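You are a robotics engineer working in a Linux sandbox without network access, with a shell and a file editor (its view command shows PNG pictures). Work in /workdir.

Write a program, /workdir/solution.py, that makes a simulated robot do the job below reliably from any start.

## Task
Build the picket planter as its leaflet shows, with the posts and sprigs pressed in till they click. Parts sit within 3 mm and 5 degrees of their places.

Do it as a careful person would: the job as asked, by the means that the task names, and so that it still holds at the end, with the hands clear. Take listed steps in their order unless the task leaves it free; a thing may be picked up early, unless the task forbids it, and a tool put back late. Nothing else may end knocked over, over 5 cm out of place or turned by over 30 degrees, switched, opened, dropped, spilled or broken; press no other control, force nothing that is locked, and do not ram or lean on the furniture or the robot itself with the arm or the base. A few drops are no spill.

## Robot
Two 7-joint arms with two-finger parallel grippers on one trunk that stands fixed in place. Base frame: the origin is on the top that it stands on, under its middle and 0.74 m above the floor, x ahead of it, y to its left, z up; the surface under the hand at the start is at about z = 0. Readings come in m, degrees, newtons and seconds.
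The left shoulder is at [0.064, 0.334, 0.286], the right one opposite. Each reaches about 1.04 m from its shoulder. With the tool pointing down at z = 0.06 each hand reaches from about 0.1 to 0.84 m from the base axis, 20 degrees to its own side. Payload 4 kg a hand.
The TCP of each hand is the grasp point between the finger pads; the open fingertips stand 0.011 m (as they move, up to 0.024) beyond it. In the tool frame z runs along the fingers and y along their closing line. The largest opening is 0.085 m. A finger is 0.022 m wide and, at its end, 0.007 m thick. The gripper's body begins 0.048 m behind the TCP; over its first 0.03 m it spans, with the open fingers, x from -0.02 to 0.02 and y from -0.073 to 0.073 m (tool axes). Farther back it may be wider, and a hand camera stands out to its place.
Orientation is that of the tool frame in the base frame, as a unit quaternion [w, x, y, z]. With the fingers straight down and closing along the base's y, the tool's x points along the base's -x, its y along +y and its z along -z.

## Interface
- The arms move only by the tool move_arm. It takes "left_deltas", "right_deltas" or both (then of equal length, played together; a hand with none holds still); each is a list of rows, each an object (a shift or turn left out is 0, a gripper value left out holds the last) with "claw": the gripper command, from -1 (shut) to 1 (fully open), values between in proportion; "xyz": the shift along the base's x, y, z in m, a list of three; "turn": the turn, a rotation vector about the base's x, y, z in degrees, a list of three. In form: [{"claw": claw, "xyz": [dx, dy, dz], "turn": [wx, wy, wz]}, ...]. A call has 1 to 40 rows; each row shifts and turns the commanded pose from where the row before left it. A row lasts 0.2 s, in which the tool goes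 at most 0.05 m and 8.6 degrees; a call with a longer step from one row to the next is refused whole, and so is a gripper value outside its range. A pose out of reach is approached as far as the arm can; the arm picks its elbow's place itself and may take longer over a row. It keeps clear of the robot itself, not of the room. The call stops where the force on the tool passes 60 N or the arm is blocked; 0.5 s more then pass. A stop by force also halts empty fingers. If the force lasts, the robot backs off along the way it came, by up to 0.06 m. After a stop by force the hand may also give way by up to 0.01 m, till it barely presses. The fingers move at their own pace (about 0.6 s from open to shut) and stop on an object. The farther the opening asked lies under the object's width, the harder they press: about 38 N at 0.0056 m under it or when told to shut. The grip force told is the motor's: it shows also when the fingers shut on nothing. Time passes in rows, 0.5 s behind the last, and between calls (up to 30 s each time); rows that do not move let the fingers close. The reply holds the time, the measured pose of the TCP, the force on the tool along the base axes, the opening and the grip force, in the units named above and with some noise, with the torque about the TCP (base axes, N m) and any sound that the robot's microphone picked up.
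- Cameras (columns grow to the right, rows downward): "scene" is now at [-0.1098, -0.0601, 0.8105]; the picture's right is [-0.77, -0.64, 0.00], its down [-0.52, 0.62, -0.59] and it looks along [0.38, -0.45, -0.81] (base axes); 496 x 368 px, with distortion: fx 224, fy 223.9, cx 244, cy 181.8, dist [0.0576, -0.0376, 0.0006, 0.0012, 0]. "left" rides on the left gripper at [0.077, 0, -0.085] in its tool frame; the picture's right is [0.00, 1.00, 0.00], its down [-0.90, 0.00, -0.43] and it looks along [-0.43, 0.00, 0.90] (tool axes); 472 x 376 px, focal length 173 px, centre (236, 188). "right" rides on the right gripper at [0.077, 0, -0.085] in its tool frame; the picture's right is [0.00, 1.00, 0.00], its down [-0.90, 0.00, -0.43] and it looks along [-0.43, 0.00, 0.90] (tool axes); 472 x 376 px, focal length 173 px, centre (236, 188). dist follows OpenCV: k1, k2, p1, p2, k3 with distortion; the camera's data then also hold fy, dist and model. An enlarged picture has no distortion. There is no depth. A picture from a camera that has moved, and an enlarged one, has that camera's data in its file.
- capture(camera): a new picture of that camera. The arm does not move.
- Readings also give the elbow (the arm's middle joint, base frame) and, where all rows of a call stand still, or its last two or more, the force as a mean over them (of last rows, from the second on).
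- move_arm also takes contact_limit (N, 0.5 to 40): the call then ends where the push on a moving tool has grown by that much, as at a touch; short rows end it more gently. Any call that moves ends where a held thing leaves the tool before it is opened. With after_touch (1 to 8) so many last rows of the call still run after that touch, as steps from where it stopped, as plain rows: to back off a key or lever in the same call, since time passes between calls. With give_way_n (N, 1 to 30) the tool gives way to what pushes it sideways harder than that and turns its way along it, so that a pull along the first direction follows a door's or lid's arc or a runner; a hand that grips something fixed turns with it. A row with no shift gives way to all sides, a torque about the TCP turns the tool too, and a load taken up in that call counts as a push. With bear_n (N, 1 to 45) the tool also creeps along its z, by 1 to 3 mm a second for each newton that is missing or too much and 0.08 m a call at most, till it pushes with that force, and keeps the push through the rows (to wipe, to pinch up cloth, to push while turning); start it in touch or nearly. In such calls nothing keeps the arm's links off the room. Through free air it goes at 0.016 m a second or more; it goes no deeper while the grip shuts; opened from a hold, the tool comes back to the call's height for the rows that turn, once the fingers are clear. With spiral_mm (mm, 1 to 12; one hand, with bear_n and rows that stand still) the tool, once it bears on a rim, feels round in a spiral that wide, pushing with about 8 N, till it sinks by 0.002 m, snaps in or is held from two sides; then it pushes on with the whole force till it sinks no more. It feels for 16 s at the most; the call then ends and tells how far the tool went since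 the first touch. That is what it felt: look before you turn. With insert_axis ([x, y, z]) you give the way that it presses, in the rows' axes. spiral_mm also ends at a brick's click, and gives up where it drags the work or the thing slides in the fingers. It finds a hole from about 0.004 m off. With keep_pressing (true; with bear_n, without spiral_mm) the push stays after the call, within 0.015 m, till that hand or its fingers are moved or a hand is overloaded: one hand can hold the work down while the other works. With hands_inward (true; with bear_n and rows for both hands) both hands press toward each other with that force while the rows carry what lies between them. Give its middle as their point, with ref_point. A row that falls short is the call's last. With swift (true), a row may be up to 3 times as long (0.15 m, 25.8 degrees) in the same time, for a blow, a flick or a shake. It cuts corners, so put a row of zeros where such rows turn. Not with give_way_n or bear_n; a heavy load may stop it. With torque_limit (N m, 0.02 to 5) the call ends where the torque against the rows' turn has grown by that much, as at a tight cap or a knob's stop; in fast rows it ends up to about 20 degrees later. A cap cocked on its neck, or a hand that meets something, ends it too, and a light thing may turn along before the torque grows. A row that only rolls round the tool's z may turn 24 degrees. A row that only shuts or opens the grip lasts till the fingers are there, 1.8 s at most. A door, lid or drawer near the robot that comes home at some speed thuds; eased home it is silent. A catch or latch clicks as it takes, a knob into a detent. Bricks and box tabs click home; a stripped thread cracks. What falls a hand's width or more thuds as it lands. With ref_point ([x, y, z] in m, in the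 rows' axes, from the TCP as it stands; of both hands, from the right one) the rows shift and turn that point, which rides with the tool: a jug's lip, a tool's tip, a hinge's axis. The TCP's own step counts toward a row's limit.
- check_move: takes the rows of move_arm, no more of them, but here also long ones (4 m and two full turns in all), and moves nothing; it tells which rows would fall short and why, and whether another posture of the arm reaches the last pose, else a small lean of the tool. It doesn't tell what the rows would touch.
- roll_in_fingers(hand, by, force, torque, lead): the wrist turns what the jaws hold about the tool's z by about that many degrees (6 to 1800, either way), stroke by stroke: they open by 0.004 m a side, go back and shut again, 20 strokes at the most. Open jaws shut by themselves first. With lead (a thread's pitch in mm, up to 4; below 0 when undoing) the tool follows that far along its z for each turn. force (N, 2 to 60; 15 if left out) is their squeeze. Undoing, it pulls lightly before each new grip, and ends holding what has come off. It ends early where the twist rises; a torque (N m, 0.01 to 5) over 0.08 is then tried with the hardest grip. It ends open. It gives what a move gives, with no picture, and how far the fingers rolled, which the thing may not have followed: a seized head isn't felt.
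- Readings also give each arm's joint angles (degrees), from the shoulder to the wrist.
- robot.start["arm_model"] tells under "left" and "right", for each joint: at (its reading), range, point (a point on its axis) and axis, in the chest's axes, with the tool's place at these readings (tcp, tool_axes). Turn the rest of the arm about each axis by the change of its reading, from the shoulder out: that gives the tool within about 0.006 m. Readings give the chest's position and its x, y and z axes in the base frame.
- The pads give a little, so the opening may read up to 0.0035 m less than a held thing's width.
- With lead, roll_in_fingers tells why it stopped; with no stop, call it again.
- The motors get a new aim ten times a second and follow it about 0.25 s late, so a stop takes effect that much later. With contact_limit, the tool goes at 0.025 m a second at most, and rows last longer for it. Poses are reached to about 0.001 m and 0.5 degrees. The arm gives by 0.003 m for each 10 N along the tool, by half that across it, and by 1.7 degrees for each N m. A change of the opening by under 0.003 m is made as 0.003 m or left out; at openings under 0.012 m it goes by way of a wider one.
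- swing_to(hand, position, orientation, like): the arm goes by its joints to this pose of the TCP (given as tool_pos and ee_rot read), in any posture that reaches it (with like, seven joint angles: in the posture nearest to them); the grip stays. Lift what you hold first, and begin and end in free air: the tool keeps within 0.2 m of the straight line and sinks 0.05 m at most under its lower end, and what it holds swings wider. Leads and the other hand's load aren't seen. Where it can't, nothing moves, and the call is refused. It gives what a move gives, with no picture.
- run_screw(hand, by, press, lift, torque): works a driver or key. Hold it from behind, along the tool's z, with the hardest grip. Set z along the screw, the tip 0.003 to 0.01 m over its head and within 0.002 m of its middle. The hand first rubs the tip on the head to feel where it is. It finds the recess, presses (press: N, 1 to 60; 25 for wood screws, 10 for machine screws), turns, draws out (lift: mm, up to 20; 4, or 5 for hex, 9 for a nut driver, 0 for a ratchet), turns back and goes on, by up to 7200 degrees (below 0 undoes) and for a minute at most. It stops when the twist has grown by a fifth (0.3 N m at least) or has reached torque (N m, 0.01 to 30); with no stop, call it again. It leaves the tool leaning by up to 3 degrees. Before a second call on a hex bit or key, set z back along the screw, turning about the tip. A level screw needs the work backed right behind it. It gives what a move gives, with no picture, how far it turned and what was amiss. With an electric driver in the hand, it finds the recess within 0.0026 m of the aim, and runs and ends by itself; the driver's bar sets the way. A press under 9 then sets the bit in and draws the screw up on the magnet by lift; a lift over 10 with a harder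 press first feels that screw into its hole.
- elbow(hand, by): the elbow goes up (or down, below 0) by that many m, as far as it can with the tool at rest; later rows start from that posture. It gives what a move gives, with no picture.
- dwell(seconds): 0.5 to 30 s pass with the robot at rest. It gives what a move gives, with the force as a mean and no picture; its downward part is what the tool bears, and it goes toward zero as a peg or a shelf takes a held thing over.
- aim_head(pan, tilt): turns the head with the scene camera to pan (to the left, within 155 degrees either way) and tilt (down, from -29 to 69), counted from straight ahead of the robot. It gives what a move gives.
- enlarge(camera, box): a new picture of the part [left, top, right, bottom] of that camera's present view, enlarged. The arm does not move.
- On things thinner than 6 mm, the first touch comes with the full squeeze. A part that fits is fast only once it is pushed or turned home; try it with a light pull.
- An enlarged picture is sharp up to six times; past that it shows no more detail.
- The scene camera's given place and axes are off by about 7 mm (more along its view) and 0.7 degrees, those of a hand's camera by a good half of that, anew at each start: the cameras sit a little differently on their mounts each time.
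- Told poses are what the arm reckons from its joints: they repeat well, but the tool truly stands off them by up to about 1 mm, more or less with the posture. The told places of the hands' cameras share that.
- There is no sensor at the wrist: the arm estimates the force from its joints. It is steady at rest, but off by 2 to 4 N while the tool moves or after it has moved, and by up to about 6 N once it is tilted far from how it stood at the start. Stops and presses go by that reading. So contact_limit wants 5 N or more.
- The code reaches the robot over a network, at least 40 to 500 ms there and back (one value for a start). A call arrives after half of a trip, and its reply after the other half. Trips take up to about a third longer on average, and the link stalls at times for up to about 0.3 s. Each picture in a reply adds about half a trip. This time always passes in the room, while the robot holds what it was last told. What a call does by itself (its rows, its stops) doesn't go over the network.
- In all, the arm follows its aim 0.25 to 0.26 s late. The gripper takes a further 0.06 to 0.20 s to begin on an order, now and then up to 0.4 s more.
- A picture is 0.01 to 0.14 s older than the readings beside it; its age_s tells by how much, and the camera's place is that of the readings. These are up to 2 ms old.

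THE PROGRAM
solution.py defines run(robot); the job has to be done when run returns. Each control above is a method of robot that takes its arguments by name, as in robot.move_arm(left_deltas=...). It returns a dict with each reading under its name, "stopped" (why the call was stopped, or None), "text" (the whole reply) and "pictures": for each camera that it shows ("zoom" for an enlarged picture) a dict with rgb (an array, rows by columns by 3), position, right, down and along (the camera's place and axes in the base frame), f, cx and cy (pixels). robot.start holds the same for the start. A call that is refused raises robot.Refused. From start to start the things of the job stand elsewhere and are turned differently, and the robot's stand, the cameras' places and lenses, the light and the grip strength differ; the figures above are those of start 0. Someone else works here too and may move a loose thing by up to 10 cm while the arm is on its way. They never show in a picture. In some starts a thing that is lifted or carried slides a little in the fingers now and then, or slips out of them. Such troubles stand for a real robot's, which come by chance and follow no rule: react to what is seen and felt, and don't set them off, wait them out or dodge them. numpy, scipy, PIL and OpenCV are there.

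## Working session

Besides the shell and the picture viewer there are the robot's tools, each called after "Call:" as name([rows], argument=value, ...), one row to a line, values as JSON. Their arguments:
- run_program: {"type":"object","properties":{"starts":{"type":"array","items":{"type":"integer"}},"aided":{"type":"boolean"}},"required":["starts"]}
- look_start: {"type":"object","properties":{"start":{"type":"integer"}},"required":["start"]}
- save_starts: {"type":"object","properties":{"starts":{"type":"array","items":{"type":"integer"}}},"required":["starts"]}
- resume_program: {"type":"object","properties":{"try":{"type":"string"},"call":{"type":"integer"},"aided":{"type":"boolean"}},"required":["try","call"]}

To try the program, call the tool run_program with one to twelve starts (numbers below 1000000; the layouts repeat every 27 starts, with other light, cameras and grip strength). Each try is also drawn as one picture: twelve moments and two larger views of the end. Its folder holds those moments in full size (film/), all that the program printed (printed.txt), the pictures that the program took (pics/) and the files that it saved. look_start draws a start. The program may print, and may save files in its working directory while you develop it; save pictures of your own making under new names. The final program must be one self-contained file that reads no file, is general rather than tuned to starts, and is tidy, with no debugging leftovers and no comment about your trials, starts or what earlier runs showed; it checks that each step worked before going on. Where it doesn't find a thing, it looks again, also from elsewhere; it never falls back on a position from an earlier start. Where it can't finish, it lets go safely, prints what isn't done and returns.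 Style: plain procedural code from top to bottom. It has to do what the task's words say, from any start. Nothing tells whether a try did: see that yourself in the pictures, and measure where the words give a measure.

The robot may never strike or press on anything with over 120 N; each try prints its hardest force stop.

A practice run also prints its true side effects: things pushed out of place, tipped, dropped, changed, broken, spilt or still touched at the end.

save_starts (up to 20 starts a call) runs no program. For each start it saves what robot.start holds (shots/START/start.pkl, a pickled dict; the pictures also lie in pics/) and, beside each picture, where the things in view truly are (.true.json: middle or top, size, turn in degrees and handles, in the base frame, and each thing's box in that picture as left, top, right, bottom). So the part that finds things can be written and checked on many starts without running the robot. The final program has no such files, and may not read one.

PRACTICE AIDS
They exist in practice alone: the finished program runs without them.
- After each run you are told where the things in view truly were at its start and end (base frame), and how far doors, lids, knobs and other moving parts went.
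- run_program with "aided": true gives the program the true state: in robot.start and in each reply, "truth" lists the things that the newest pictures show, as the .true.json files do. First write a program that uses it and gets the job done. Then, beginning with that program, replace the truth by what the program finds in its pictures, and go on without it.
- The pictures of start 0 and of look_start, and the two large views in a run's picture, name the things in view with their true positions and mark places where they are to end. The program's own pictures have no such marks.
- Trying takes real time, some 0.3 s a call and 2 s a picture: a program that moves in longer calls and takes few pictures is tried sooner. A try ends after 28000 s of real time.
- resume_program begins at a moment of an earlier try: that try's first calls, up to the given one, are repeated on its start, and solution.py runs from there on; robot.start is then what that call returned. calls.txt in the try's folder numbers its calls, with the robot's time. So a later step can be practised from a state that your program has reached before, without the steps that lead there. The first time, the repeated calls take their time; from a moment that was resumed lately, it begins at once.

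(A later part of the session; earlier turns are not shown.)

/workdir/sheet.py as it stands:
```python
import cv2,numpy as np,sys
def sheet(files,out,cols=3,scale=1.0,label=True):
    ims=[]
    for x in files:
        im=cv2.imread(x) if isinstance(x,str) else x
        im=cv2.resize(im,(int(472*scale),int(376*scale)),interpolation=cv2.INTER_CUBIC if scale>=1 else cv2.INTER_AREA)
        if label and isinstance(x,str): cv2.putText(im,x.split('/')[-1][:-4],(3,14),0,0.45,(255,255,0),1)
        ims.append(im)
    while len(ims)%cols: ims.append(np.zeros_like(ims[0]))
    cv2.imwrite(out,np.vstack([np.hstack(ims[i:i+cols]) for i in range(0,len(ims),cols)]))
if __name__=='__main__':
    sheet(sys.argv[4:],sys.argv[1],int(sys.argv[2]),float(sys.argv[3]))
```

```bash
cd /workdir && cat parts/60_plan.py
```

```text
# ---------------------------------------------------------------- planning grasps
# A grasp holds the tool's pose in the part's frame. Only "final" grasps can put a part into the planter.

def grasp_at(pinch, rot, width, depth, cost, zone, final=False, margin=0.012):
    """Fingers that close to `width` round the pinch point, their tips `depth` beyond it."""
    tool = pose(np.subtract(pinch, (fingertip(width) - depth) * rot[:, 2]), rot)
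    return {"tool": tool, "pinch": np.array(pinch), "width": width, "open": width + margin, "cost": cost, "zone": zone, "final": final}


def leaning(lean, sideways=0):
    """The tool's axes when it points at the part's foot, leaning about its closing line."""
    return turn(Y, lean) @ DOWN @ turn(X, sideways)


def lean_cost(lean):
    return (lean / 45) ** 2 + 0.4 * (lean > 0)


def sprig_grasps(kind):
    head, width, depth = SPRIG_LEAVES[kind] + HEAD, 0.031, 0.007
    if kind == "blossom":
        head, width, depth = head + 0.005, 0.029, 0.009
    grasps = []
    for lean, sideways in [(a, 0) for a in range(-120, 121, 12)] + [(a, b) for a in range(-36, 1, 12) for b in (-12, 12)]:
        rot, sine, final = leaning(lean, sideways), np.sin(np.radians(lean)), -48 <= lean <= 0
        cost = 0.7 * lean_cost(lean) + abs(sideways) / 30 if final else 0.2
        grasps.append(grasp_at(head * Z + 0.004 * sine * rot[:, 0], rot, width, depth + 0.003 * abs(sine), cost, "top", final, 0.014))
    for height in sorted({0.048, SPRIG_LEAVES[kind] - 0.021}):
        for lean in (75, 90, 105, 120, 135, 150):
            grasps += [grasp_at(height * Z, leaning(side * lean), 0.006, 0.008, abs(lean - 95) / 150, "low", margin=0.02) for side in (-1, 1)]
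    for lean in (-135, -120, -105, -90, -75, 75, 90, 105, 120, 135):
        grasps += [grasp_at(height * Z, leaning(lean), 0.006, 0.0055, 0.6 + (height < SPRIG_PEG) / 2, "low", margin=0.008)
                   for height in (0.009, 0.044, SPRIG_LEAVES[kind] - 0.014)]
    grasps += [grasp_at(head * Z, leaning(side * lean), width, 0.005, 0.6, "top", margin=0.008) for lean in range(45, 121, 15) for side in (-1, 1)]
    return grasps


def post_grasps():
    grasps = [grasp_at(0.085 * Z, leaning(lean), 0.018, 0.016, lean_cost(lean), "top", True, 0.01) for lean in range(-40, 31, 10)]
    for lean in (60, 75, 90, 105, 120):
        grasps += [grasp_at(height * Z, leaning(side * angle), 0.018, 0.007, abs(lean - 90) / 100, zone)
                   for side in (-1, 1) for height, zone, angle in ((0.082, "top", lean - 15), (0.03, "low", lean + 15))]
    return grasps


def panel_grasps():
    grasps = [grasp_at((x * np.sign(lean), 0, 0.061), leaning(lean), 0.008, 0.011, lean_cost(lean) + 8 * x, "top", True, 0.012)
              for lean in range(-40, 31, 10) for x in ((0, 0.02, 0.036) if abs(lean) > 15 else (0,))]
    grasps += [grasp_at((0, 0, 0.012), leaning(lean), 0.008, 0.01, 0.1, "low") for lean in (150, 180, 210)]
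    for lean in (-25, -12, 0, 12, 25):
        for roll in (0, 180):
            rot = turn(X, lean) @ np.column_stack([Z, X, Y]) @ turn(Z, roll)
            grasps += [grasp_at((0, 0, height), rot, 0.025, 0.0022 - abs(lean) / 9000, 0.1 + abs(lean) / 25, "flat", margin=0.007) for height in (0.036, 0.082)]
    return grasps


def hand_balls(width):
    return np.vstack([WRIST_BALLS, finger_balls(width)])


def clear_of_part(kind, grasp):
    """Whether the open hand stays off the part; the panel's solids don't show the gaps between its pickets."""
    return grasp["zone"] == "flat" or gaps(place_balls(grasp["tool"], hand_balls(grasp["open"])), MODELS[kind]["solids"]).min() > 0.001


GRASPS = {kind: [grasp for grasp in grasps if clear_of_part(kind, grasp)] for kind, grasps in
          {"post": post_grasps(), "panel": panel_grasps(), **{kind: sprig_grasps(kind) for kind in SPRIG_LEAVES}}.items()}


def backed(tool, distance):
    return shifted(tool, -distance * tool[:3, 2])


def turns_of(kind):
    return np.array([turned(Z, angle) for angle in MODELS[kind]["turns"]])


def parked_solids(job, hand):
    return arm_solids(job["arms"][hand], PARKED[hand], rough_finger_balls(FULL_OPENING))


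def best_option(job, hand, tools, width, way_of, solids, costs=0.0, least_gap=0.001):
    """Among the tool poses, the cheapest at which the fingers have room and the arm can go the way that belongs to it."""
    arm = job["arms"][hand]
    span = np.linalg.norm(tools[:, :3, 3] - 0.3095 * tools[:, :3, 2] - arm["points"][1], axis=1)
    stations = np.stack([tools @ pose(-back * Z) for back in (0, 0.015, 0.04)], 1)
    room = gaps(place_balls(stations, hand_balls(width)), solids + column(arm), 0.01).min((1, 2))
    costs = costs + 0.7 * (1 - room / 0.01) ** 2 + 0.2 * np.abs(span - 0.47) / 0.25
    best = None
    for k in [k for k in np.argsort(costs) if room[k] > least_gap and 0.23 < span[k] < 0.74][:8]:
        if best is not None and costs[k] > best["cost"] - 0.15:
            break
        way = way_of(tools[k])
        joints, merit = rate_postures(arm, way, solids + parked_solids(job, OTHER[hand]))
        if len(joints) and (best is None or costs[k] + 0.8 * (1 - merit[0]) < best["cost"]):
            best = {"hand": hand, "tool": tools[k], "way": way, "cost": costs[k] + 0.8 * (1 - merit[0])}
    return best


def cheapest(options):
    return min(filter(None, options), key=lambda option: option["cost"], default=None)


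def is_upright(part):
    return part["frame"][2, 2] > 0.95


def lift_for(part):
    return 0.11 if part["kind"] in ("post", "panel") else 0.06 if is_upright(part) else 0.09


def pick_option(job, hand, part, grasp, solids):
    tools = part["frame"] @ turns_of(part["kind"]) @ grasp["tool"]
    costs = 2.5 * tools[:, 2, 1] ** 2
    for tried in job["failed"]:
        costs += 1.5 * np.exp(-(np.linalg.norm(tools[:, :3, 3] - tried[:3, 3], axis=1) / 0.02) ** 2)
    option = best_option(job, hand, tools, grasp["open"], lambda tool: [backed(tool, 0.07), tool, shifted(tool, lift_for(part) * Z)], solids, costs)
    return option and dict(option, grasp=grasp)


def hover_shift(job, place):
    """From a part's place to where it is held while the camera looks."""
    kind, frame = PLACES[place]
    if kind in ("post", "panel"):
        return (0.06 if kind == "post" else 0.108) * Z
    return 0.1 * Z + 0.35 * job["base"][:3, :3] @ (frame[:3, 3] * [1, 1, 0])


def place_option(job, hand, place, grasp, solids, grip=None):
    kind, frame = PLACES[place]
    tools = job["base"] @ frame @ turns_of(kind) @ (grasp["tool"] if grip is None else inverse(grip))
    option = best_option(job, hand, tools, grasp["open"] - 0.005,
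                         lambda tool: [shifted(tool, hover_shift(job, place)), shifted(tool, -0.008 * Z), backed(tool, 0.05)], solids)
    return option and dict(option, grasp=grasp)


def press_option(job, place):
    """How the tips of shut fingers can press on the top of a part."""
    kind, frame = PLACES[place]
    pinch = MODELS[kind]["top"] * Z + 0.0035 * Y
    leans = np.array([0, -15, -30])
    tools = np.concatenate([job["base"] @ frame @ turned(Z, spin) @ [grasp_at(pinch, leaning(lean), 0, 0, 0, "top")["tool"] for lean in leans]
                            for spin in range(0, 360, 30)])
    solids = obstacles(dict(job, built=[other for other in job["built"] if other != place]))
    options = [best_option(job, hand, tools, 0, lambda tool: [shifted(tool, 0.05 * Z), shifted(tool, -0.004 * Z)], solids, np.tile(lean_cost(leans), 12))
               for hand in HANDS]
    return cheapest(options)


def rest_option(job, hand):
    """How the held part can be laid, as flat as may be, on a free spot of the table."""
    held, rng, solids = job["held"][hand], job["rng"], obstacles(job)
    model, count = MODELS[held["kind"]], 2500
    others = solids[1:] + [keep_out(job)] + column(job["arms"]["right"]) + column(job["arms"]["left"])
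    for tilt in (88, 60, 30, 0):
        frames = np.tile(np.eye(4), (count, 1, 1))
        frames[:, :3, :3] = spin_matrices(Z, rng.uniform(0, 2 * np.pi, count)) @ turn(X, tilt)
        spots = rng.uniform((0.05, job["edge"] + 0.05, 0), (job["far"] - 0.08, job["border"], 0), (count, 3))
        frames[:, :3, 3] = spots - frames[:, :3, :3] @ model["middle"]
        frames[:, 2, 3] -= (carry(frames[0], model["balls"][:, :3])[:, 2] - model["balls"][:, 3]).min()
        room = gaps(place_balls(frames, model["balls"]), others).min(1)
        costs = 2 * (1 - room / 0.05) ** 2 + 1.5 * np.linalg.norm(spots - (0.35, job["edge"] + 0.4, 0), axis=1)
        best = [k for k in np.argsort(costs) if room[k] > 0.008][:60]
        tools = (frames[best, None] @ turns_of(held["kind"]) @ inverse(held["grip"])).reshape(-1, 4, 4)
        costs = np.repeat(costs[best], len(model["turns"])) + 0.5 * (1 + tools[:, 2, 2]) + 2.5 * tools[:, 2, 1] ** 2
        option = best and best_option(job, hand, tools, held["grasp"]["open"], lambda tool: [shifted(tool, 0.09 * Z), tool, backed(tool, 0.07)], solids, costs)
        if option:
            return option
    return None


def hand_gaps(kind, tool, width, grasp):
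    """For each turn of the part, the room between a hand that holds it and one that comes for the grasp."""
    holder = place_balls(tool, hand_balls(width + 0.012))
    comer = place_balls(np.stack([turns_of(kind) @ backed(grasp["tool"], back) for back in (0, 0.03)], 1), hand_balls(grasp["open"]))
    comer = comer.reshape(len(comer), -1, 4)
    return np.array([(cdist(balls[:, :3], holder[:, :3]) - balls[:, 3:] - holder[:, 3]).min() for balls in comer])


def can_pass(kind, held, grasp):
    return held["zone"] != grasp["zone"] and hand_gaps(kind, held["tool"], held["width"], grasp).max() > 0.006


def passes_between(kind, start, end):
    """The hands and grasps by which a part gets from one option's hold to another's; None if there is no such chain."""
    if start["hand"] != end["hand"]:
        return [end] if can_pass(kind, start["grasp"], end["grasp"]) else None
    if start["grasp"] is end["grasp"]:
        return []
    for middle in sorted(GRASPS[kind], key=lambda grasp: grasp["cost"]):
        if can_pass(kind, start["grasp"], middle) and can_pass(kind, middle, end["grasp"]):
            return [{"hand": OTHER[start["hand"]], "grasp": middle}, end]
    return None


def pick_cost(grasp):
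    return 0.2 if grasp["final"] else grasp["cost"]


def best_route(kind, starts, ends):
    """The cheapest way from one of the holds in `starts` to one in `ends`, as (cost, start, passes, end), or None."""
    routes = []
    for start, end in itertools.product(starts, ends):
        same_hand, same_grasp = start["hand"] == end["hand"], start["grasp"] is end["grasp"]
        extra = 0 if same_hand and same_grasp else (1.8 if same_hand else 1.1) + pick_cost(start["grasp"])
        routes.append((start["cost"] + end["cost"] + end["grasp"]["cost"] + extra, start, end))
    for cost, start, end in sorted(routes, key=lambda route: route[0])[:60]:
        passes = passes_between(kind, start, end)
        if passes is not None:
            return cost, start, passes, end
    return None


def pick_options(job, part, give):
    solids = obstacles(job, part, give)
    grasps = [grasp for grasp in GRASPS[part["kind"]] if grasp["zone"] == "top" or not is_upright(part)]
    return [option for hand in HANDS for grasp in grasps if (option := pick_option(job, hand, part, grasp, solids))]


def place_options(job, place, spared=None):
    solids = obstacles(job, spared)
    grasps = [grasp for grasp in GRASPS[PLACES[place][0]] if grasp["final"]]
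    return [option for hand in HANDS for grasp in grasps if (option := place_option(job, hand, place, grasp, solids))]


def plan_pass(job, giver, grasp):
    """A meeting in free air at which the other hand can take the held part with this grasp.

    Gives the posture of the giving arm, the part's frame and the pose of the taking tool."""
    taker, held, rng = OTHER[giver], job["held"][giver], job["rng"]
    room = hand_gaps(held["kind"], inverse(held["grip"]), held["grasp"]["width"], grasp)
    turns = turns_of(held["kind"])[room > min(0.02, room.max() - 0.002)]
    count = 6000
    frames = np.tile(np.eye(4), (count, 1, 1))
    frames[:, :3, :3] = Rotation.random(count, rng).as_matrix()
    middle = np.clip(job["edge"] + 0.35, -0.22, 0)
    places = rng.uniform((0.3, middle - 0.08, 0.22), (0.45, middle + 0.08, 0.4), (count, 3))
    frames[:, :3, 3] = places - frames[:, :3, :3] @ MODELS[held["kind"]]["middle"]
    tools = {giver: frames @ inverse(held["grip"]), taker: frames @ turns[rng.integers(len(turns), size=count)] @ grasp["tool"]}
    wrists = {hand: tool[:, :3, 3] - 0.33 * tool[:, :3, 2] for hand, tool in tools.items()}
    costs = places[:, 2] + np.maximum(0, 0.4 - (wrists["left"] - wrists["right"])[:, 1]) * 3
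    for hand, wrist in wrists.items():
        span = np.linalg.norm(wrist - job["arms"][hand]["points"][1], axis=1)
        costs += (np.maximum(0, np.abs(span - 0.46) - 0.1) + np.maximum(0, 0.33 - wrist[:, 2]) + np.maximum(0, job["edge"] + 0.12 - wrist[:, 1])) * 6
    costs += np.degrees(Rotation.from_matrix(tools[giver][:, :3, :3] @ tool_pose(job, giver)[:3, :3].T).magnitude()) / 900
    solids, meetings = obstacles(job), []
    for k in np.argsort(costs)[:80]:
        give, take = tools[giver][k], tools[taker][k]
        give_joints, give_merit = rate_postures(job["arms"][giver], [give, backed(give, 0.07)], solids + parked_solids(job, taker), carried_balls(job, giver))
        if len(give_joints):
            best = np.argmin(np.abs(give_joints - joint_angles(job, giver)).sum(1) / 1500 - give_merit)
            giving = arm_solids(job["arms"][giver], give_joints[best], rough_finger_balls(held["grasp"]["open"]))
            take_joints, take_merit = rate_postures(job["arms"][taker], [backed(take, 0.07), take], solids + giving)
            if len(take_joints):
                meetings.append((costs[k] - give_merit[best] - take_merit[0], give_joints[best], frames[k], take))
        if len(meetings) == 8:
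            break
    if not meetings:
        raise Trouble(f"the hands found no place to pass the {held['kind']}")
    return min(meetings, key=lambda meeting: meeting[0])[1:]


# ---------------------------------------------------------------- choosing what to pick up

def part_gap(part, solids, lift=0.0):
    return gaps(place_balls(shifted(part["frame"], lift * Z), MODELS[part["kind"]]["balls"]), solids, 0.1).min()


def part_solids(part):
    return placed_solids(part["frame"], MODELS[part["kind"]]["solids"])


def is_covered(job, part):
    """Whether another loose part lies on this one."""
    solids = [solid for other in job["loose"] if other is not part and not is_upright(other) for solid in part_solids(other)]
    return min(part_gap(part, solids, lift) for lift in (0.015, 0.03, 0.045)) < min(part_gap(part, solids), 0) - 0.004


def in_the_way(job):
    """The loose parts that lie where others are to go."""
    solids = [solid for place, (kind, frame) in enumerate(PLACES) if place not in job["built"]
              for solid in part_solids({"kind": kind, "frame": job["base"] @ frame})]
    return [part for part in job["loose"] if part_gap(part, solids) < 0.004]


def neighbours(job, parts):
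    solids = [solid for part in parts for solid in part_solids(part)]
    return [other for other in job["loose"] if not is_upright(other) and all(other is not part for part in parts) and part_gap(other, solids) < 0.025]


def best_pick(job, part, ends, gives):
    """The best way to pick a part up, with its way into the planter in mind if `ends` are given.

    Where there is no other way, the fingers may brush lying sprigs aside, by one of the `gives` (m)."""
    for level, give in enumerate(gives):
        starts = pick_options(job, part, give)
        route = best_route(part["kind"], starts, ends) if ends else None
        pick = dict(route[1], cost=route[0]) if route else cheapest([dict(start, cost=start["cost"] + pick_cost(start["grasp"]) + 3) for start in starts])
        if pick:
            return dict(pick, part=part, frame=part["frame"], ends=ends, give=give, cost=pick["cost"] + level)
    return None


def choose_pick(job, place):
    """What to pick up next: a part that is in the way, one for this place, or one that hems those in."""
    kind = PLACES[place][0]
    blocking, wanted = in_the_way(job), [part for part in job["loose"] if part["kind"] == kind]
    ends = place_options(job, place)
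    for gives in ((0, 0.004), (0.004, 0.03)):
        for parts in (blocking, neighbours(job, blocking), wanted, neighbours(job, wanted)):
            pick = cheapest(best_pick(job, part, ends if part["kind"] == kind else [], gives)
                            for part in parts if gives[0] or not is_covered(job, part))
            if pick:
                return pick
    raise Trouble(f"no {kind} can be reached" if wanted else f"no {kind} was found")
```

```bash
cd /workdir && cat parts/70_hold.py parts/72_take.py parts/74_set.py parts/80_main.py
```

```text
# ---------------------------------------------------------------- looking at what a hand holds

def holding_hand(job):
    return next((hand for hand in HANDS if job["held"][hand]), None)


def held_frame(job, hand):
    return tool_pose(job, hand) @ job["held"][hand]["grip"]


def extent(kind, frame):
    return carry(frame, MODELS[kind]["balls"][:, :3])


def following(kind, before, after):
    """The move that takes a part from one frame to another by the least turn that its symmetry allows."""
    if kind in SPRIG_LEAVES:
        return pose(after[:3, 3], axes_along(after[:3, 2], before[:3, 0])) @ inverse(before)
    return max(after @ turns_of(kind) @ inverse(before), key=np.trace)


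def fit_held(job, hand, views, slack):
    """Fits the held part to the views. Mostly it can slide, and turn about the closing line. A sprig is a little squashed."""
    held, tool, frame = job["held"][hand], tool_pose(job, hand), held_frame(job, hand)
    pinch = carry(inverse(frame), carry(tool, (fingertip(held["grasp"]["width"]) - 0.01) * Z))
    basis = pose(carry(frame, pinch * [held["kind"] == "panel", 0, 1]), axes_along(frame[:3, 2], np.cross(tool[:3, 1], frame[:3, 2])))
    across, squash = basis[:3, 1] @ frame[:3, :3], (held["kind"] in SPRIG_LEAVES) * SPRIG_GIVE / (opening(job, hand) + SPRIG_GIVE)
    frame, share = fit_part(views, held["kind"], frame @ pose(rot=np.eye(3) - squash * np.outer(across, across)),
                            slack * np.array([4, 3, 4, 3, 5, 3]), basis, int(600 * slack ** 2))
    return pose(frame[:3, 3], axes_along(frame[:3, 2], frame[:3, 0])), share


def has_lost(job, hand):
    return opening(job, hand) < 0.4 * job["held"][hand]["grasp"]["width"]


def check_hold(job, hand):
    if has_lost(job, hand):
        raise Trouble(f"the {job['held'][hand]['kind']} has slipped out")


def measure_grip(job, hand, views):
    """Works out from the views how the part sits in the fingers now."""
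    check_hold(job, hand)
    frame, share = fit_held(job, hand, views, 1)
    if share < 0.6:
        far_frame, far_share = fit_held(job, hand, views, 3.5)
        if far_share > share + 0.1:
            frame, share = far_frame, far_share
    if share < GOOD_FIT:
        raise Trouble(f"the {job['held'][hand]['kind']} is not as it was in the fingers")
    job["held"][hand]["grip"] = inverse(tool_pose(job, hand)) @ frame
    return share


def watch(job, hand, points, avoid=()):
    """Brings the other hand's camera to where it sees these points from the side that this hand's own camera can't judge."""
    side = unit(tool_pose(job, hand)[:3, 1] * [1, 1, 0])
    choices = outlooks(job, OTHER[hand], points, 0.27, toward=[0.7 * Z + side, 0.7 * Z - side], avoid=avoid)
    swing(job, OTHER[hand], [joints for _, joints in choices[:5]])


# ---------------------------------------------------------------- picking up, passing over and laying down

def refit(part, views, reach=10):
    """Fits a loose part to new views near where it was; tells whether it was found there."""
    kind, frame = part["kind"], part["frame"]
    if kind in SPRIG_LEAVES:
        if not is_upright(part) and reach > 5:
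            across = axes_along(frame[:3, 2], Z)
            start = pose(frame[:3, 3], across)
            frame = following(kind, frame, climb(lambda tried: lying_score(views, kind, tried), start, (1, reach, reach, reach, 0, 0), MODELS[kind]["middle"])[0]) @ frame
        frame, share = fit_sprig(views, kind, frame, (5, 5, 4, 3, 3))
    else:
        tip = 1.5 if "slot" in part else 4
        frame, share = fit_shape(MODELS[kind]["shape"], frame, views, (reach, reach, tip, tip, tip, reach * 0.6), pose(carry(frame, MODELS[kind]["middle"])))
    if share > GOOD_FIT:
        part["frame"] = frame
    return share > GOOD_FIT


def study(job, hand, part):
    """Looks closely at a part that lies, a little from its side, and at its neighbours. Gives the view."""
    kind, middle = part["kind"], carry(part["frame"], MODELS[part["kind"]]["middle"])
    side = axes_along(Z, part["frame"][:3, 2])[:, 1]
    side = side * np.sign(side @ ((0.3, job["edge"] + 0.6, 0) - middle))
    park(job, OTHER[hand])
    swing(job, hand, [joints for _, joints in outlooks(job, hand, extent(kind, part["frame"]), 0.22, toward=[Z + 0.55 * side])[:5]])
    view = close_up(job, hand, extent(kind, part["frame"]), 0.04)
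    if not refit(part, [view], 14):
        raise Trouble(f"the {kind} is not where it was")
    return view


def reach_in(job, hand, tool):
    """Brings the open fingers round a part, gently."""
    travel(job, hand, backed(tool, 0.035))
    glide(job, hand, tool, 0.003, contact_limit=7)
    if np.linalg.norm(tool_pose(job, hand)[:3, 3] - tool[:3, 3]) > 0.004:
        glide(job, hand, backed(tool, 0.07))
        raise Trouble("the fingers met something on their way to the part")


def take_hold(job, hand, kind, frame, grasp):
    set_fingers(job, hand, 0)
    if not 0.5 * grasp["width"] < opening(job, hand) < grasp["width"] + 0.005:
        set_fingers(job, hand, grasp["open"])
        glide(job, hand, backed(job["aim"][hand], 0.07))
        raise Trouble(f"the fingers did not shut on the {kind}")
    grip = inverse(tool_pose(job, hand)) @ frame
    job["held"][hand] = {"kind": kind, "grasp": grasp, "grip": shifted(grip, -carry(grip, grasp["pinch"]) * Y)}


def let_go(job, hand, back=0.07):
    """Opens the fingers a little and draws them back along their length."""
    set_fingers(job, hand, job["held"][hand]["grasp"]["open"] - 0.003)
    job["held"][hand] = None
    glide(job, hand, backed(job["aim"][hand], back), 0.015)


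def pick_up(job, option):
    part, views = option["part"], []
    if not is_upright(part):
        views = [study(job, option["hand"], part)]
        option = best_pick(job, part, option["ends"], (option["give"], option["give"] + 0.003)) or option
    hand, grasp, kind, before = option["hand"], option["grasp"], part["kind"], option["frame"]
    park(job, OTHER[hand])
    set_fingers(job, hand, grasp["open"])
    job["failed"].append(option["tool"])
    go_to(job, hand, option["way"], obstacles(job, part, option["give"]) + other_arm(job, hand))
    view = close_up(job, hand, extent(kind, before), 0.035)
    if not refit(part, views + [view], 5 if views else 10) or fit_share(kind, part["frame"], view) < GOOD_FIT:
        job["failed"].pop()
        raise Trouble(f"the {kind} is not where it was")
    tool = following(kind, before, part["frame"]) @ option["tool"]
    reach_in(job, hand, tool)
    take_hold(job, hand, kind, part["frame"], grasp)
    job["loose"] = [other for other in job["loose"] if other is not part]
    travel(job, hand, shifted(tool, 0.02 * Z), 0.005)
    travel(job, hand, shifted(tool, lift_for(part) * Z))
    check_hold(job, hand)
    job["failed"].pop()


def pass_over(job, giver, grasp):
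    """The other hand takes the held part over, with this grasp."""
    taker, kind = OTHER[giver], job["held"][giver]["kind"]
    joints, planned, tool = plan_pass(job, giver, grasp)
    park(job, taker)
    swing(job, giver, [joints])
    before = held_frame(job, giver)
    tool = following(kind, planned, before) @ tool
    set_fingers(job, taker, grasp["open"])
    go_to(job, taker, [backed(tool, 0.08), tool])
    measure_grip(job, giver, [close_up(job, hand, extent(kind, before), 0.03) for hand in HANDS])
    frame = held_frame(job, giver)
    reach_in(job, taker, following(kind, before, frame) @ tool)
    take_hold(job, taker, kind, frame, grasp)
    let_go(job, giver)
    check_hold(job, taker)


def lay_down(job, hand):
    """Lays the held part on a free spot of the table."""
    kind, option = job["held"][hand]["kind"], rest_option(job, hand)
    if option is None:
        raise Trouble(f"there is no free spot for the {kind}")
    park(job, OTHER[hand])
    go_to(job, hand, option["way"])
    if not glide(job, hand, shifted(option["tool"], 0.02 * Z), 0.005, contact_limit=7)["stopped"]:
        glide(job, hand, shifted(option["tool"], -0.003 * Z), 0.002, contact_limit=6)
    job["loose"].append({"kind": kind, "frame": held_frame(job, hand)})
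    let_go(job, hand)


# ---------------------------------------------------------------- setting parts in

ENTRY = {"post": POST_PEG, "panel": 0.084, **dict.fromkeys(SPRIG_LEAVES, SPRIG_PEG)}


def aim_points(job, hand, place):
    hole = carry(job["base"], PLACES[place][1][:3, 3] * [0.6, 0.6, 0] + 0.04 * Z)
    return np.vstack([extent(PLACES[place][0], held_frame(job, hand)), patch(hole, 0.07)])


def aim_part(job, hand, place):
    """Sees the held part together with the planter, with both hands' cameras; gives the tool pose at which the part is home."""
    kind, frame = PLACES[place]
    own, side = (close_up(job, camera, aim_points(job, hand, place)) for camera in (hand, OTHER[hand]))
    planter, hiders = planter_shape(job), placed_pieces(held_frame(job, hand), MODELS[kind]["shape"]["pieces"])
    base, share = fit_shape(planter, job["base"], [own, side], (5, 5, 1, 0.2, 0.2, 2), hiders=hiders, tries=500)
    if share < GOOD_FIT:
        raise Trouble("the planter is not where it was")
    job["base"] = base = levelled(base)
    for view in (own, side):
        seen, _ = fit_shape(planter, base, [view], (2, 2, 2, 0.15, 0.15, 0.3), base @ pose(frame[:3, 3] + 0.04 * Z), hiders, 100)
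        view.update(frame=base @ inverse(seen) @ view["frame"], hiders=placed_pieces(base, planter["pieces"]))
    measure_grip(job, hand, [own, side])
    return following(kind, held_frame(job, hand), base @ frame) @ tool_pose(job, hand)


def press(job, hand):
    """Pushes straight down, harder step by step, till the part clicks, slides in the fingers or the push is at its limit."""
    along = tool_pose(job, hand)[:3, 2]
    idle, height = force(job, hand)[2], tool_pose(job, hand)[2, 3]
    for _ in range(14):
        if job["clicked"] or force(job, hand)[2] - idle > 44 or tool_pose(job, hand)[2, 3] < height - 0.006:
            break
        if glide(job, hand, shifted(job["aim"][hand], -0.0008 * (Z + along * along[2])), 0.001)["stopped"]:
            break
    glide(job, hand, tool_pose(job, hand))


def hover(job, hand, place):
    """Brings the held part over its place, with the other hand looking on. Gives the tool pose at which it is home."""
    held = job["held"][hand]
    for _ in range(3):
        option = place_option(job, hand, place, held["grasp"], obstacles(job), held["grip"])
        if option is None:
            break
        park(job, OTHER[hand])
        go_to(job, hand, option["way"])
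        lowered = settle(job["arms"][hand], [joint_angles(job, hand)], option["tool"])[0][0]
        watch(job, hand, aim_points(job, hand, place), arm_solids(job["arms"][hand], lowered, carried_balls(job, hand)))
        home = aim_part(job, hand, place)
        if np.all(np.abs(pose_error(home, option["tool"])) < in_steps((9, 9, 9, 5, 5, 5))):
            return home
    raise Trouble(f"the {held['kind']} can't be set in as it is held")


def lower_in(job, hand, place, home):
    """Lowers the part into its place; where it lands on a rim, lifts it, looks again and tries a little aside."""
    kind = PLACES[place][0]
    entry = ENTRY[kind] * Z
    travel(job, hand, shifted(home, max(hover_shift(job, place)[2], ENTRY[kind] + 0.015) * Z), 0.015)
    for attempt in range(7):
        travel(job, hand, shifted(home, entry + 0.009 * Z), 0.005, contact_limit=8)
        home = aim_part(job, hand, place)
        aside = 0.0013 * (attempt > 1) * turn(Z, 72 * 2 * attempt) @ X
        for height in (0.0055, 0.002):
            creep(job, hand, shifted(home, aside + entry + height * Z))
        if kind == "panel":
            glide(job, hand, shifted(home, aside + 0.008 * Z), 0.003, contact_limit=9)
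        if kind != "panel" or tool_pose(job, hand)[2, 3] < home[2, 3] + 0.01:
            glide(job, hand, shifted(home, aside - 0.004 * Z), 0.0015, contact_limit=7)
        if tool_pose(job, hand)[2, 3] < home[2, 3] + 0.005:
            return
        glide(job, hand, shifted(home, aside + entry + 0.013 * Z), 0.01)
    raise Trouble(f"the {kind} did not go in")


def press_from_above(job, place):
    """Presses a part home with the tips of the shut fingers."""
    option = press_option(job, place)
    if option is None:
        return
    hand = option["hand"]
    park(job, OTHER[hand])
    set_fingers(job, hand, 0)
    go_to(job, hand, option["way"])
    glide(job, hand, option["way"][-1], 0.002, contact_limit=7)
    if PLACES[place][0] != "panel":
        press(job, hand)
    glide(job, hand, option["way"][0], 0.015)


def is_seated(job, place):
    """Whether the hands' cameras see the part at its place."""
    kind, frame = PLACES[place]
    home, others = job["base"] @ frame, planter_shape(dict(job, built=[other for other in job["built"] if other != place]))
    views = [close_up(job, camera, extent(kind, home), 0.03) for camera in HANDS]
    seen, share = fit_shape(MODELS[kind]["shape"], home, views, (3, 3, 8, 1.5, 4, 1.5), hiders=placed_pieces(job["base"], others["pieces"]), tries=500)
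    return share > GOOD_FIT and np.abs(extent(kind, seen) - extent(kind, home)).max() < 0.0025


def set_in(job, hand, place):
    kind = PLACES[place][0]
    home = hover(job, hand, place)
    job["clicked"] = False
    lower_in(job, hand, place, home)
    if kind != "panel":
        press(job, hand)
    job["built"].append(place)
    let_go(job, hand, 0.06)
    for attempt in range(3):
        if is_seated(job, place) if kind == "panel" else job["clicked"]:
            return
        if attempt < 2:
            press_from_above(job, place)
    job["built"].remove(place)
    raise Trouble(f"the {kind} is not home")


# ---------------------------------------------------------------- the job

def open_places(job):
    """The places still to be filled in the leaflet's present step."""
    left = [place for place in range(len(PLACES)) if place not in job["built"]]
    return [place for place in left if PLACES[place][0] == PLACES[left[0]][0]]


def next_step(job):
    """Does one thing: picks a part up, passes it to the other hand, sets it in, or lays it out of the way."""
    hand, places = holding_hand(job), open_places(job)
    if hand is None:
        pick_up(job, choose_pick(job, places[0]))
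        return
    held = job["held"][hand]
    for place in places if held["kind"] == PLACES[places[0]][0] else []:
        ends = place_options(job, place)
        ends = [end for end in ends if end["hand"] != hand or end["grasp"] is not held["grasp"]]
        if held["grasp"]["final"] and (direct := place_option(job, hand, place, held["grasp"], obstacles(job), held["grip"])):
            ends.append(direct)
        route = best_route(held["kind"], [{"hand": hand, "grasp": held["grasp"], "cost": 0}], ends)
        if route:
            passes = route[2]
            pass_over(job, hand, passes[0]["grasp"]) if passes else set_in(job, hand, place)
            return
    lay_down(job, hand)


def draw_back(job, hand):
    """Gets a hand that is down among the things up into free air."""
    tool = job["aim"][hand] = tool_pose(job, hand)
    solids = obstacles(job) + other_arm(job, hand)
    if gaps(place_balls(tool, carried_balls(job, hand)), solids).min() < 0.005:
        glide(job, hand, shifted(tool, 0.1 * Z) if job["held"][hand] else backed(tool, 0.06), 0.005, contact_limit=15)


def recover(job):
    """After trouble: sees what the hands hold, and where everything is now."""
    for hand in HANDS:
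        if job["held"][hand] and has_lost(job, hand):
            job["held"][hand] = None
        draw_back(job, hand)
    survey_again(job)


def build(job):
    troubles, steps, shaken = 0, 0, False
    while open_places(job) and troubles < 8 and steps < 30:
        count = len(job["built"])
        try:
            if shaken:
                recover(job)
            shaken = False
            next_step(job)
        except (Trouble, job["robot"].Refused) as trouble:
            print(f"Trouble: {trouble}.")
            troubles, shaken = troubles + 1, True
        troubles, steps = (0, 0) if len(job["built"]) > count else (troubles, steps + 1)


def leave_off(job):
    """Lays down what a hand still holds, and takes both hands well away."""
    for hand in HANDS:
        try:
            draw_back(job, hand)
            if job["held"][hand] and not has_lost(job, hand):
                lay_down(job, hand)
            park(job, hand)
        except (Trouble, job["robot"].Refused) as trouble:
            print(f"Trouble: {trouble}.")


def run(robot):
    job = new_job(robot)
    try:
        first_survey(job)
        build(job)
    except (Trouble, robot.Refused) as trouble:
        print(f"Trouble: {trouble}.")
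    leave_off(job)
    left = [kind for place, (kind, _) in enumerate(PLACES) if place not in job["built"]]
    print("Not done, still to be set in: " + ", ".join(left) if left else "The planter is built.")
```

```bash
cd /workdir && ls runs | tail -20; cat exp/e25.py; cat fake.py show.py ovl.py; nproc; free -g
```

```text
014_start6
014_start7
014_start9
015_start0
016_start0
017_start0
018_start0
019_start0
020_start0
021_start23
022_start0
022_start13
023_start0
023_start13
024_start0
024_start1
024_start13
024_start2
025_start1
025_start2
def run(robot):
    trace(); n = which(robot)
    job = fresh(robot, '/workdir/runs/024_start%d/job_%d.pkl' % (n, {1: 31, 2: 30}[n])); rng = np.random.default_rng(n)
    hand = 'right' if n == 2 else 'left'; arm = job['arms'][hand]
    park(job, OTHER[hand]); park(job, hand)
    solids = obstacles(job) + other_arm(job, hand) + [slab((-1, -2, -1), (2, 2, 0.2))]
    while job['robot'].calls < 330:
        start = joint_angles(job, hand)
        goal = np.clip(start + rng.normal(0, rng.choice([8, 20, 40]), 7), arm['low'] + 4, arm['high'] - 4)
        line = joint_line(start, goal); balls = carried_balls(job, hand)
        now = arm_gaps(arm, start[None], balls, solids[:-1])[0]
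        if arm_gaps(arm, line, balls, solids[:-1]).min() < min(0.03, now - 0.002) or forward(arm, line)[0][:, 2, 3].min() < 0.25 or not keeps_near_line(arm, start, goal) or abs(goal[1]) > 80: continue
        try: swing_once(job, hand, goal)
        except (Trouble, robot.Refused): pass
    pickle.dump(SWINGS, open('swings.pkl', 'wb'))
from lib import *
import lib,pickle
class Fake:
    class Refused(Exception): pass
    def __init__(s,job,refuse=(),n=0,say=True): s.job=job; s.n=n; s.refuse=refuse; s.say=say
    def out(s,hand,q):
        T=forward(s.job['arms'][hand],q[None])[0][0]; x,y,z,w=Rotation.from_matrix(T[:3,:3]).as_quat()
        return {hand+'_tool_pos':T[:3,3],hand+'_ee_rot':[w,x,y,z],hand+'_joint angles':q,'stopped':None}
    def swing_to(s,hand,position,orientation,like):
        s.n+=1; job=s.job; q=np.array(like); arm=job['arms'][hand]; line=np.linspace(joint_angles(job,hand),q,20)
        if s.say: print(s.n,hand,q.round(0),'elbow',forward(arm,q[None])[1][0,3].round(3),'min gap %.3f'%arm_gaps(arm,line,carried_balls(job,hand),obstacles(job)+other_arm(job,hand)).min(), 'REFUSED'*(s.n in s.refuse))
        if s.n in s.refuse: raise s.Refused()
        return s.out(hand,q)
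    def enlarge(s,**k): raise SystemExit
def load(path,**k):
    job=pickle.load(open(path,'rb')); job['robot']=Fake(job,n=int(path.split('_')[-1][:-4]),**k)
    for h in job['held'].values():
        if h: h['grasp'] = min(GRASPS[h['kind']], key=lambda g: np.abs(g['tool'] - h['grasp']['tool']).sum() + abs(g['open'] - h['grasp']['open']))
    return job
import sys,pickle,cv2,numpy as np
from sheet import sheet
d=sys.argv[1]; ims=[]
for n in sys.argv[4:]:
    v=pickle.load(open(f'{d}/{n}.pkl','rb')); im=(255*(v['rgb'][:,:,::-1]/255.)**0.8).astype('u1'); cv2.putText(im,n,(3,14),0,0.5,(255,255,0),1); ims.append(im)
sheet(ims,'v/a.png',int(sys.argv[2]),float(sys.argv[3]))
from lib import *
import pickle
from sheet import sheet
np.set_printoptions(precision=3,suppress=True,linewidth=200)
def L(p): return pickle.load(open(p,'rb'))
def draw(v,items=(),scale=1):
    im=(255*(v['rgb'][:,:,::-1]/255.)**0.8).astype('u1').copy()
    im=cv2.resize(im,None,fx=scale,fy=scale,interpolation=cv2.INTER_CUBIC)
    for shape,F,col in items:
        e=visible_edges(shape,F,v,spacing=3)
        for p in project(v,carry(F,e[:,:3])): cv2.circle(im,tuple(int(x) for x in (p+.5)*scale),0 if scale<1.5 else 1,col,-1)
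    return im
def tool_of(job,v): return v['told']@inverse(CAMERA_MOUNT)
2
               total        used        free      shared  buff/cache   available
Mem:               3           0           3           0           0           3
Swap:              0           0           0
```

```bash
cd /workdir && grep -v "^   creep\|^  aim\|^  calib" runs/024_start0/printed.txt | cut -c1-190 | tail -90
```

```text
  grip #291 [-1.9 -0.1 -0.5] [0.2 0.5 0.2] share 0.63 op 0.0080 err [-0.8 -0.8 -0.3] tilt 0/0
  grip #295 [-0.1 -0.1  0.6] [-0.1  0.1 -0.1] share 0.64 op 0.0080 err [-0.8 -0.7 -0.4] tilt 0/0
  seated True 0.78 err [-0.6  0.  -0.5] tilt 0/0
PICK #303 t=590 real=826 tall Ll-75/26 cost 1.7 give 0.000 [ 384.6 -342.6    2.4] [63.5 80.9 -1. ]
  refit #307 tall [ 383.1 -345.8    1.9] [63.6 80.4 -2. ] True 0.46 err [-2.9 -2.3  1.4] tilt 82/80
  refit #311 tall [ 382.4 -345.3    3.4] [63.4 81.  -1.8] True 0.54 err [-2.8 -1.9  1.7] tilt 82/81
  one view 0.61
PASS #316 t=622 real=861 Rt0/45
  grip #322 [-0.7  1.   1. ] [0.  1.  0.2] share 0.34 op 0.0044 err [ 0.1  1.2 -1.3] tilt 26/26
SET #327 t=653 real=908 8 Rt0/45
  grip #336 [0.1 1.1 2.2] [0.  0.1 0. ] share 0.77 op 0.0304 err [-1.   0.3  1.2] tilt 0/0
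  grip #340 [0.3 0.9 0.1] [0. 0. 0.] share 0.59 op 0.0304 err [-1.7 -0.8  0.5] tilt 0/0
   #343 move_arm t=700 stopped=stopped in row 19 (right hand): touch; the commanded pose now lies on the row's line, as far along as the tool got 
   #346 move_arm t=703 stopped=- snap
PICK #349 t=706 real=996 blossom Lt-24/43 cost 0.9 give 0.000 [  71.4 -594.3    6.3] [-175.5   64.5   65.5]
Trouble: the left arm found no clear way.
RECOVER #350 t=716 real=1003 left [0.2203, -0.2154, 0.2314] op 0.0228 gf 0 F [0.0, -2.6, -3.4] M [-0.31, -0.03, -0.21] right [0.3222, -0.329, 0.6651] op 0.0416 gf 0 F [1.8, 2.4, 0.1] M [-0.1
STOCK #364 t=743 real=1045 base [ 219.5 -369.2    0. ] [91.5  0.   0. ] rack [ 225.8 -162.1    0. ] [-1.9  0.   0. ] holder [ 264.3 -560.8    0. ] [-0.1  0.   0. ] edge -0.735 missing []
      short [ 518.3 -305.3   28.4] [  47.3   87.8 -179.1]
      blossom [  70.8 -594.2    5.5] [111.2  77.8  -4.1]
      blossom [ 159.6 -630.6    4.6] [60.8 64.3 68.3]
      short [ 475.8 -494.1   26.5] [  88.1   87.7 -168.5]
      short [ 304.8 -625.2   25. ] [-36.   87.8  -6.5]
      short [ 386.2 -291.8   25.6] [  86.9   89.5 -173.1]
PICK #364 t=743 real=1052 blossom Lt-12/43 cost 1.0 give 0.000 [  70.8 -594.2    5.5] [111.2  77.8  -4.1]
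Trouble: the left arm found no clear way.
RECOVER #365 t=769 real=1073 left [0.3221, 0.3292, 0.6643] op 0.0228 gf 0 F [0.7, -0.3, -4.7] M [0.23, -0.31, 0.12] right [0.3229, -0.3285, 0.6648] op 0.0416 gf 0 F [2.1, 2.5, -0.7] M [-0.12
STOCK #378 t=792 real=1115 base [ 219.6 -368.9    0. ] [91.5  0.   0. ] rack [ 225.9 -161.4    0. ] [-1.8  0.   0. ] holder [ 264.6 -560.5    0. ] [0. 0. 0.] edge -0.735 missing []
      short [ 519.1 -304.9   27.4] [ 40.   87.7 173.5]
      short [ 304.3 -624.8   28.2] [145.4  88.2 174.8]
      short [ 475.5 -493.5   28.2] [  80.4   86.  -176.8]
      short [ 386.4 -291.8   29.1] [ 79.5  87.2 179.6]
      blossom [  71.6 -593.2    7. ] [-171.7   64.3   69.5]
      blossom [ 159.7 -628.8   10. ] [-82.8  64.6 -71.3]
PICK #378 t=792 real=1121 blossom Lt-24/43 cost 1.0 give 0.000 [  71.6 -593.2    7. ] [-171.7   64.3   69.5]
Trouble: the left arm found no clear way.
RECOVER #379 t=818 real=1142 left [0.3222, 0.3292, 0.6642] op 0.0228 gf 0 F [0.7, -0.1, -4.8] M [0.19, -0.35, 0.05] right [0.3224, -0.3288, 0.6645] op 0.0416 gf 0 F [0.9, 3.2, -0.5] M [-0.16
STOCK #392 t=841 real=1182 base [ 219.5 -369.1    0. ] [91.5  0.   0. ] rack [ 225.8 -161.7    0. ] [-1.8  0.   0. ] holder [ 264.5 -560.5    0. ] [-0.  0.  0.] edge -0.735 missing []
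      short [ 304.4 -624.9   28.1] [149.   87.3 178.5]
      short [ 475.4 -493.7   28.4] [  80.7   85.5 -176.7]
      short [ 386.7 -291.5   26.4] [ 100.9   89.2 -158.9]
      short [ 519.6 -305.1   25. ] [-136.    87.2   -1.3]
      blossom [ 159.2 -628.5   10.3] [66.3 64.2 75.1]
      blossom [  71.7 -593.3    6.9] [-171.4   64.    69.6]
PICK #392 t=841 real=1189 blossom Lt-24/43 cost 1.0 give 0.000 [  71.7 -593.3    6.9] [-171.4   64.    69.6]
Trouble: the left arm found no clear way.
RECOVER #393 t=866 real=1210 left [0.3222, 0.3292, 0.6643] op 0.0228 gf 0 F [1.0, 0.3, -4.5] M [0.15, -0.3, 0.02] right [0.3228, -0.3285, 0.6646] op 0.0416 gf 0 F [-1.4, 1.6, 1.3] M [0.07, 0
STOCK #406 t=889 real=1251 base [ 219.6 -369.     0. ] [91.5  0.   0. ] rack [ 225.9 -161.7    0. ] [-1.8  0.   0. ] holder [ 264.6 -560.3    0. ] [-0.  0.  0.] edge -0.735 missing []
      short [ 519.1 -305.4   26.5] [ 44.8  88.8 178.7]
      short [ 475.4 -493.6   27.7] [  81.6   86.1 -175.8]
      short [ 304.8 -625.    26.6] [144.9  89.3 174.3]
      short [ 386.7 -291.7   26.7] [  81.6   88.8 -178. ]
      blossom [  71.8 -593.4    6.9] [-170.8   63.7   69.9]
      blossom [ 158.9 -629.7    4.2] [-72.3  63.4 -61. ]
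PICK #406 t=889 real=1257 blossom Lt-24/43 cost 1.0 give 0.000 [  71.8 -593.4    6.9] [-170.8   63.7   69.9]
Trouble: the left arm found no clear way.
RECOVER #407 t=915 real=1278 left [0.3222, 0.3292, 0.6643] op 0.0228 gf 0 F [0.9, 0.1, -4.6] M [0.15, -0.3, 0.03] right [0.3227, -0.3287, 0.6647] op 0.0416 gf 0 F [2.4, 2.3, -0.5] M [-0.21, 
STOCK #420 t=938 real=1319 base [ 219.4 -369.     0. ] [91.5  0.   0. ] rack [ 225.9 -161.8    0. ] [-1.9  0.   0. ] holder [ 264.5 -560.4    0. ] [-0.  0.  0.] edge -0.735 missing []
      short [ 475.4 -493.7   28.4] [  81.3   86.2 -175.8]
      short [ 305.4 -624.6   29.1] [ 149.9   85.1 -179.6]
      blossom [ 160.3 -630.2    4. ] [-71.8  62.8 -60.5]
      blossom [  71.7 -593.3    7.2] [ 43.9  63.7 -71.8]
      short [ 519.6 -305.5   23.9] [-130.1   86.2    4.9]
      short [ 386.4 -291.6   28.1] [ 78.8  87.5 179.1]
PICK #420 t=938 real=1326 blossom Lt-24/43 cost 1.0 give 0.000 [  71.7 -593.3    7.2] [ 43.9  63.7 -71.8]
Trouble: the left arm found no clear way.
RECOVER #421 t=961 real=1346 left [0.3222, 0.3292, 0.6643] op 0.0228 gf 0 F [0.8, 0.2, -4.6] M [0.12, -0.32, 0.05] right [0.3228, -0.329, 0.6651] op 0.0416 gf 0 F [2.4, 1.9, -0.2] M [-0.04, 
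STOCK #434 t=984 real=1383 base [ 219.4 -369.     0. ] [91.5  0.   0. ] rack [ 225.8 -161.7    0. ] [-1.9  0.   0. ] holder [ 264.4 -560.4    0. ] [-0.  0.  0.] edge -0.735 missing []
      short [ 518.9 -305.1   27. ] [ 43.7  88.3 177.2]
      short [ 304.9 -625.1   26.5] [ 150.6   87.9 -179.9]
      short [ 475.6 -493.9   27.4] [  81.5   86.4 -175.6]
      short [ 386.3 -291.6   26.8] [  82.3   89.  -177.8]
      blossom [ 159.3 -628.4   10. ] [66.2 64.2 75.2]
      blossom [  71.5 -593.7    6.2] [-173.8   63.9   67.1]
PICK #434 t=984 real=1389 blossom Lt-24/43 cost 0.9 give 0.000 [  71.5 -593.7    6.2] [-173.8   63.9   67.1]
Trouble: the left arm found no clear way.
RECOVER #435 t=1007 real=1406 left [0.3222, 0.3292, 0.6643] op 0.0228 gf 0 F [0.8, 0.2, -4.5] M [0.12, -0.3, 0.06] right [0.3225, -0.3285, 0.6647] op 0.0416 gf 0 F [1.1, 2.9, 0.1] M [-0.16, 
STOCK #448 t=1031 real=1446 base [ 219.5 -369.2    0. ] [91.5  0.   0. ] rack [ 225.9 -161.9    0. ] [-1.8  0.   0. ] holder [ 264.6 -560.4    0. ] [-0.  0.  0.] edge -0.735 missing []
      short [ 518.9 -305.1   27.8] [  53.6   88.1 -172.9]
      short [ 304.9 -625.1   26.7] [147.9  87.8 177.5]
      short [ 475.5 -493.7   28.5] [  79.5   85.3 -178. ]
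      blossom [ 161.  -630.     4.9] [56.  64.1 62.4]
      short [ 386.6 -291.7   27. ] [  89.2   89.  -170.6]
      blossom [  71.6 -593.6    6.6] [ 45.2  63.7 -70.1]
PICK #448 t=1031 real=1452 blossom Lt-24/43 cost 1.1 give 0.000 [  71.6 -593.6    6.6] [ 45.2  63.7 -70.1]
Trouble: the left arm found no clear way.
Not done, still to be set in: blossom, blossom, short, short, short, short
TIMES robot {'swing_to': 726, 'enlarge': 54, 'move_arm': 400} own {'make_view': 3, 'find_way': 3, 'rate_postures': 54, 'outlooks': 12, 'close_up': 57, 'climb': 9, 'find_edges': 3, 'fit_shape
TRUE base err [-0.5 -1.2  0. ] tilt 0/0 ['err [-0.7 -1.3 -0. ] tilt 0/0', 'err [-0.4 -1.3 -0. ] tilt 0/0', 'err [-0.4 -1.1 -0. ] tilt 0/0', 'err [-0.6 -1.  -0. ] tilt 0/0', 'err [-0.5 -1.1 -
END built 9 calls 452 t 1062
```

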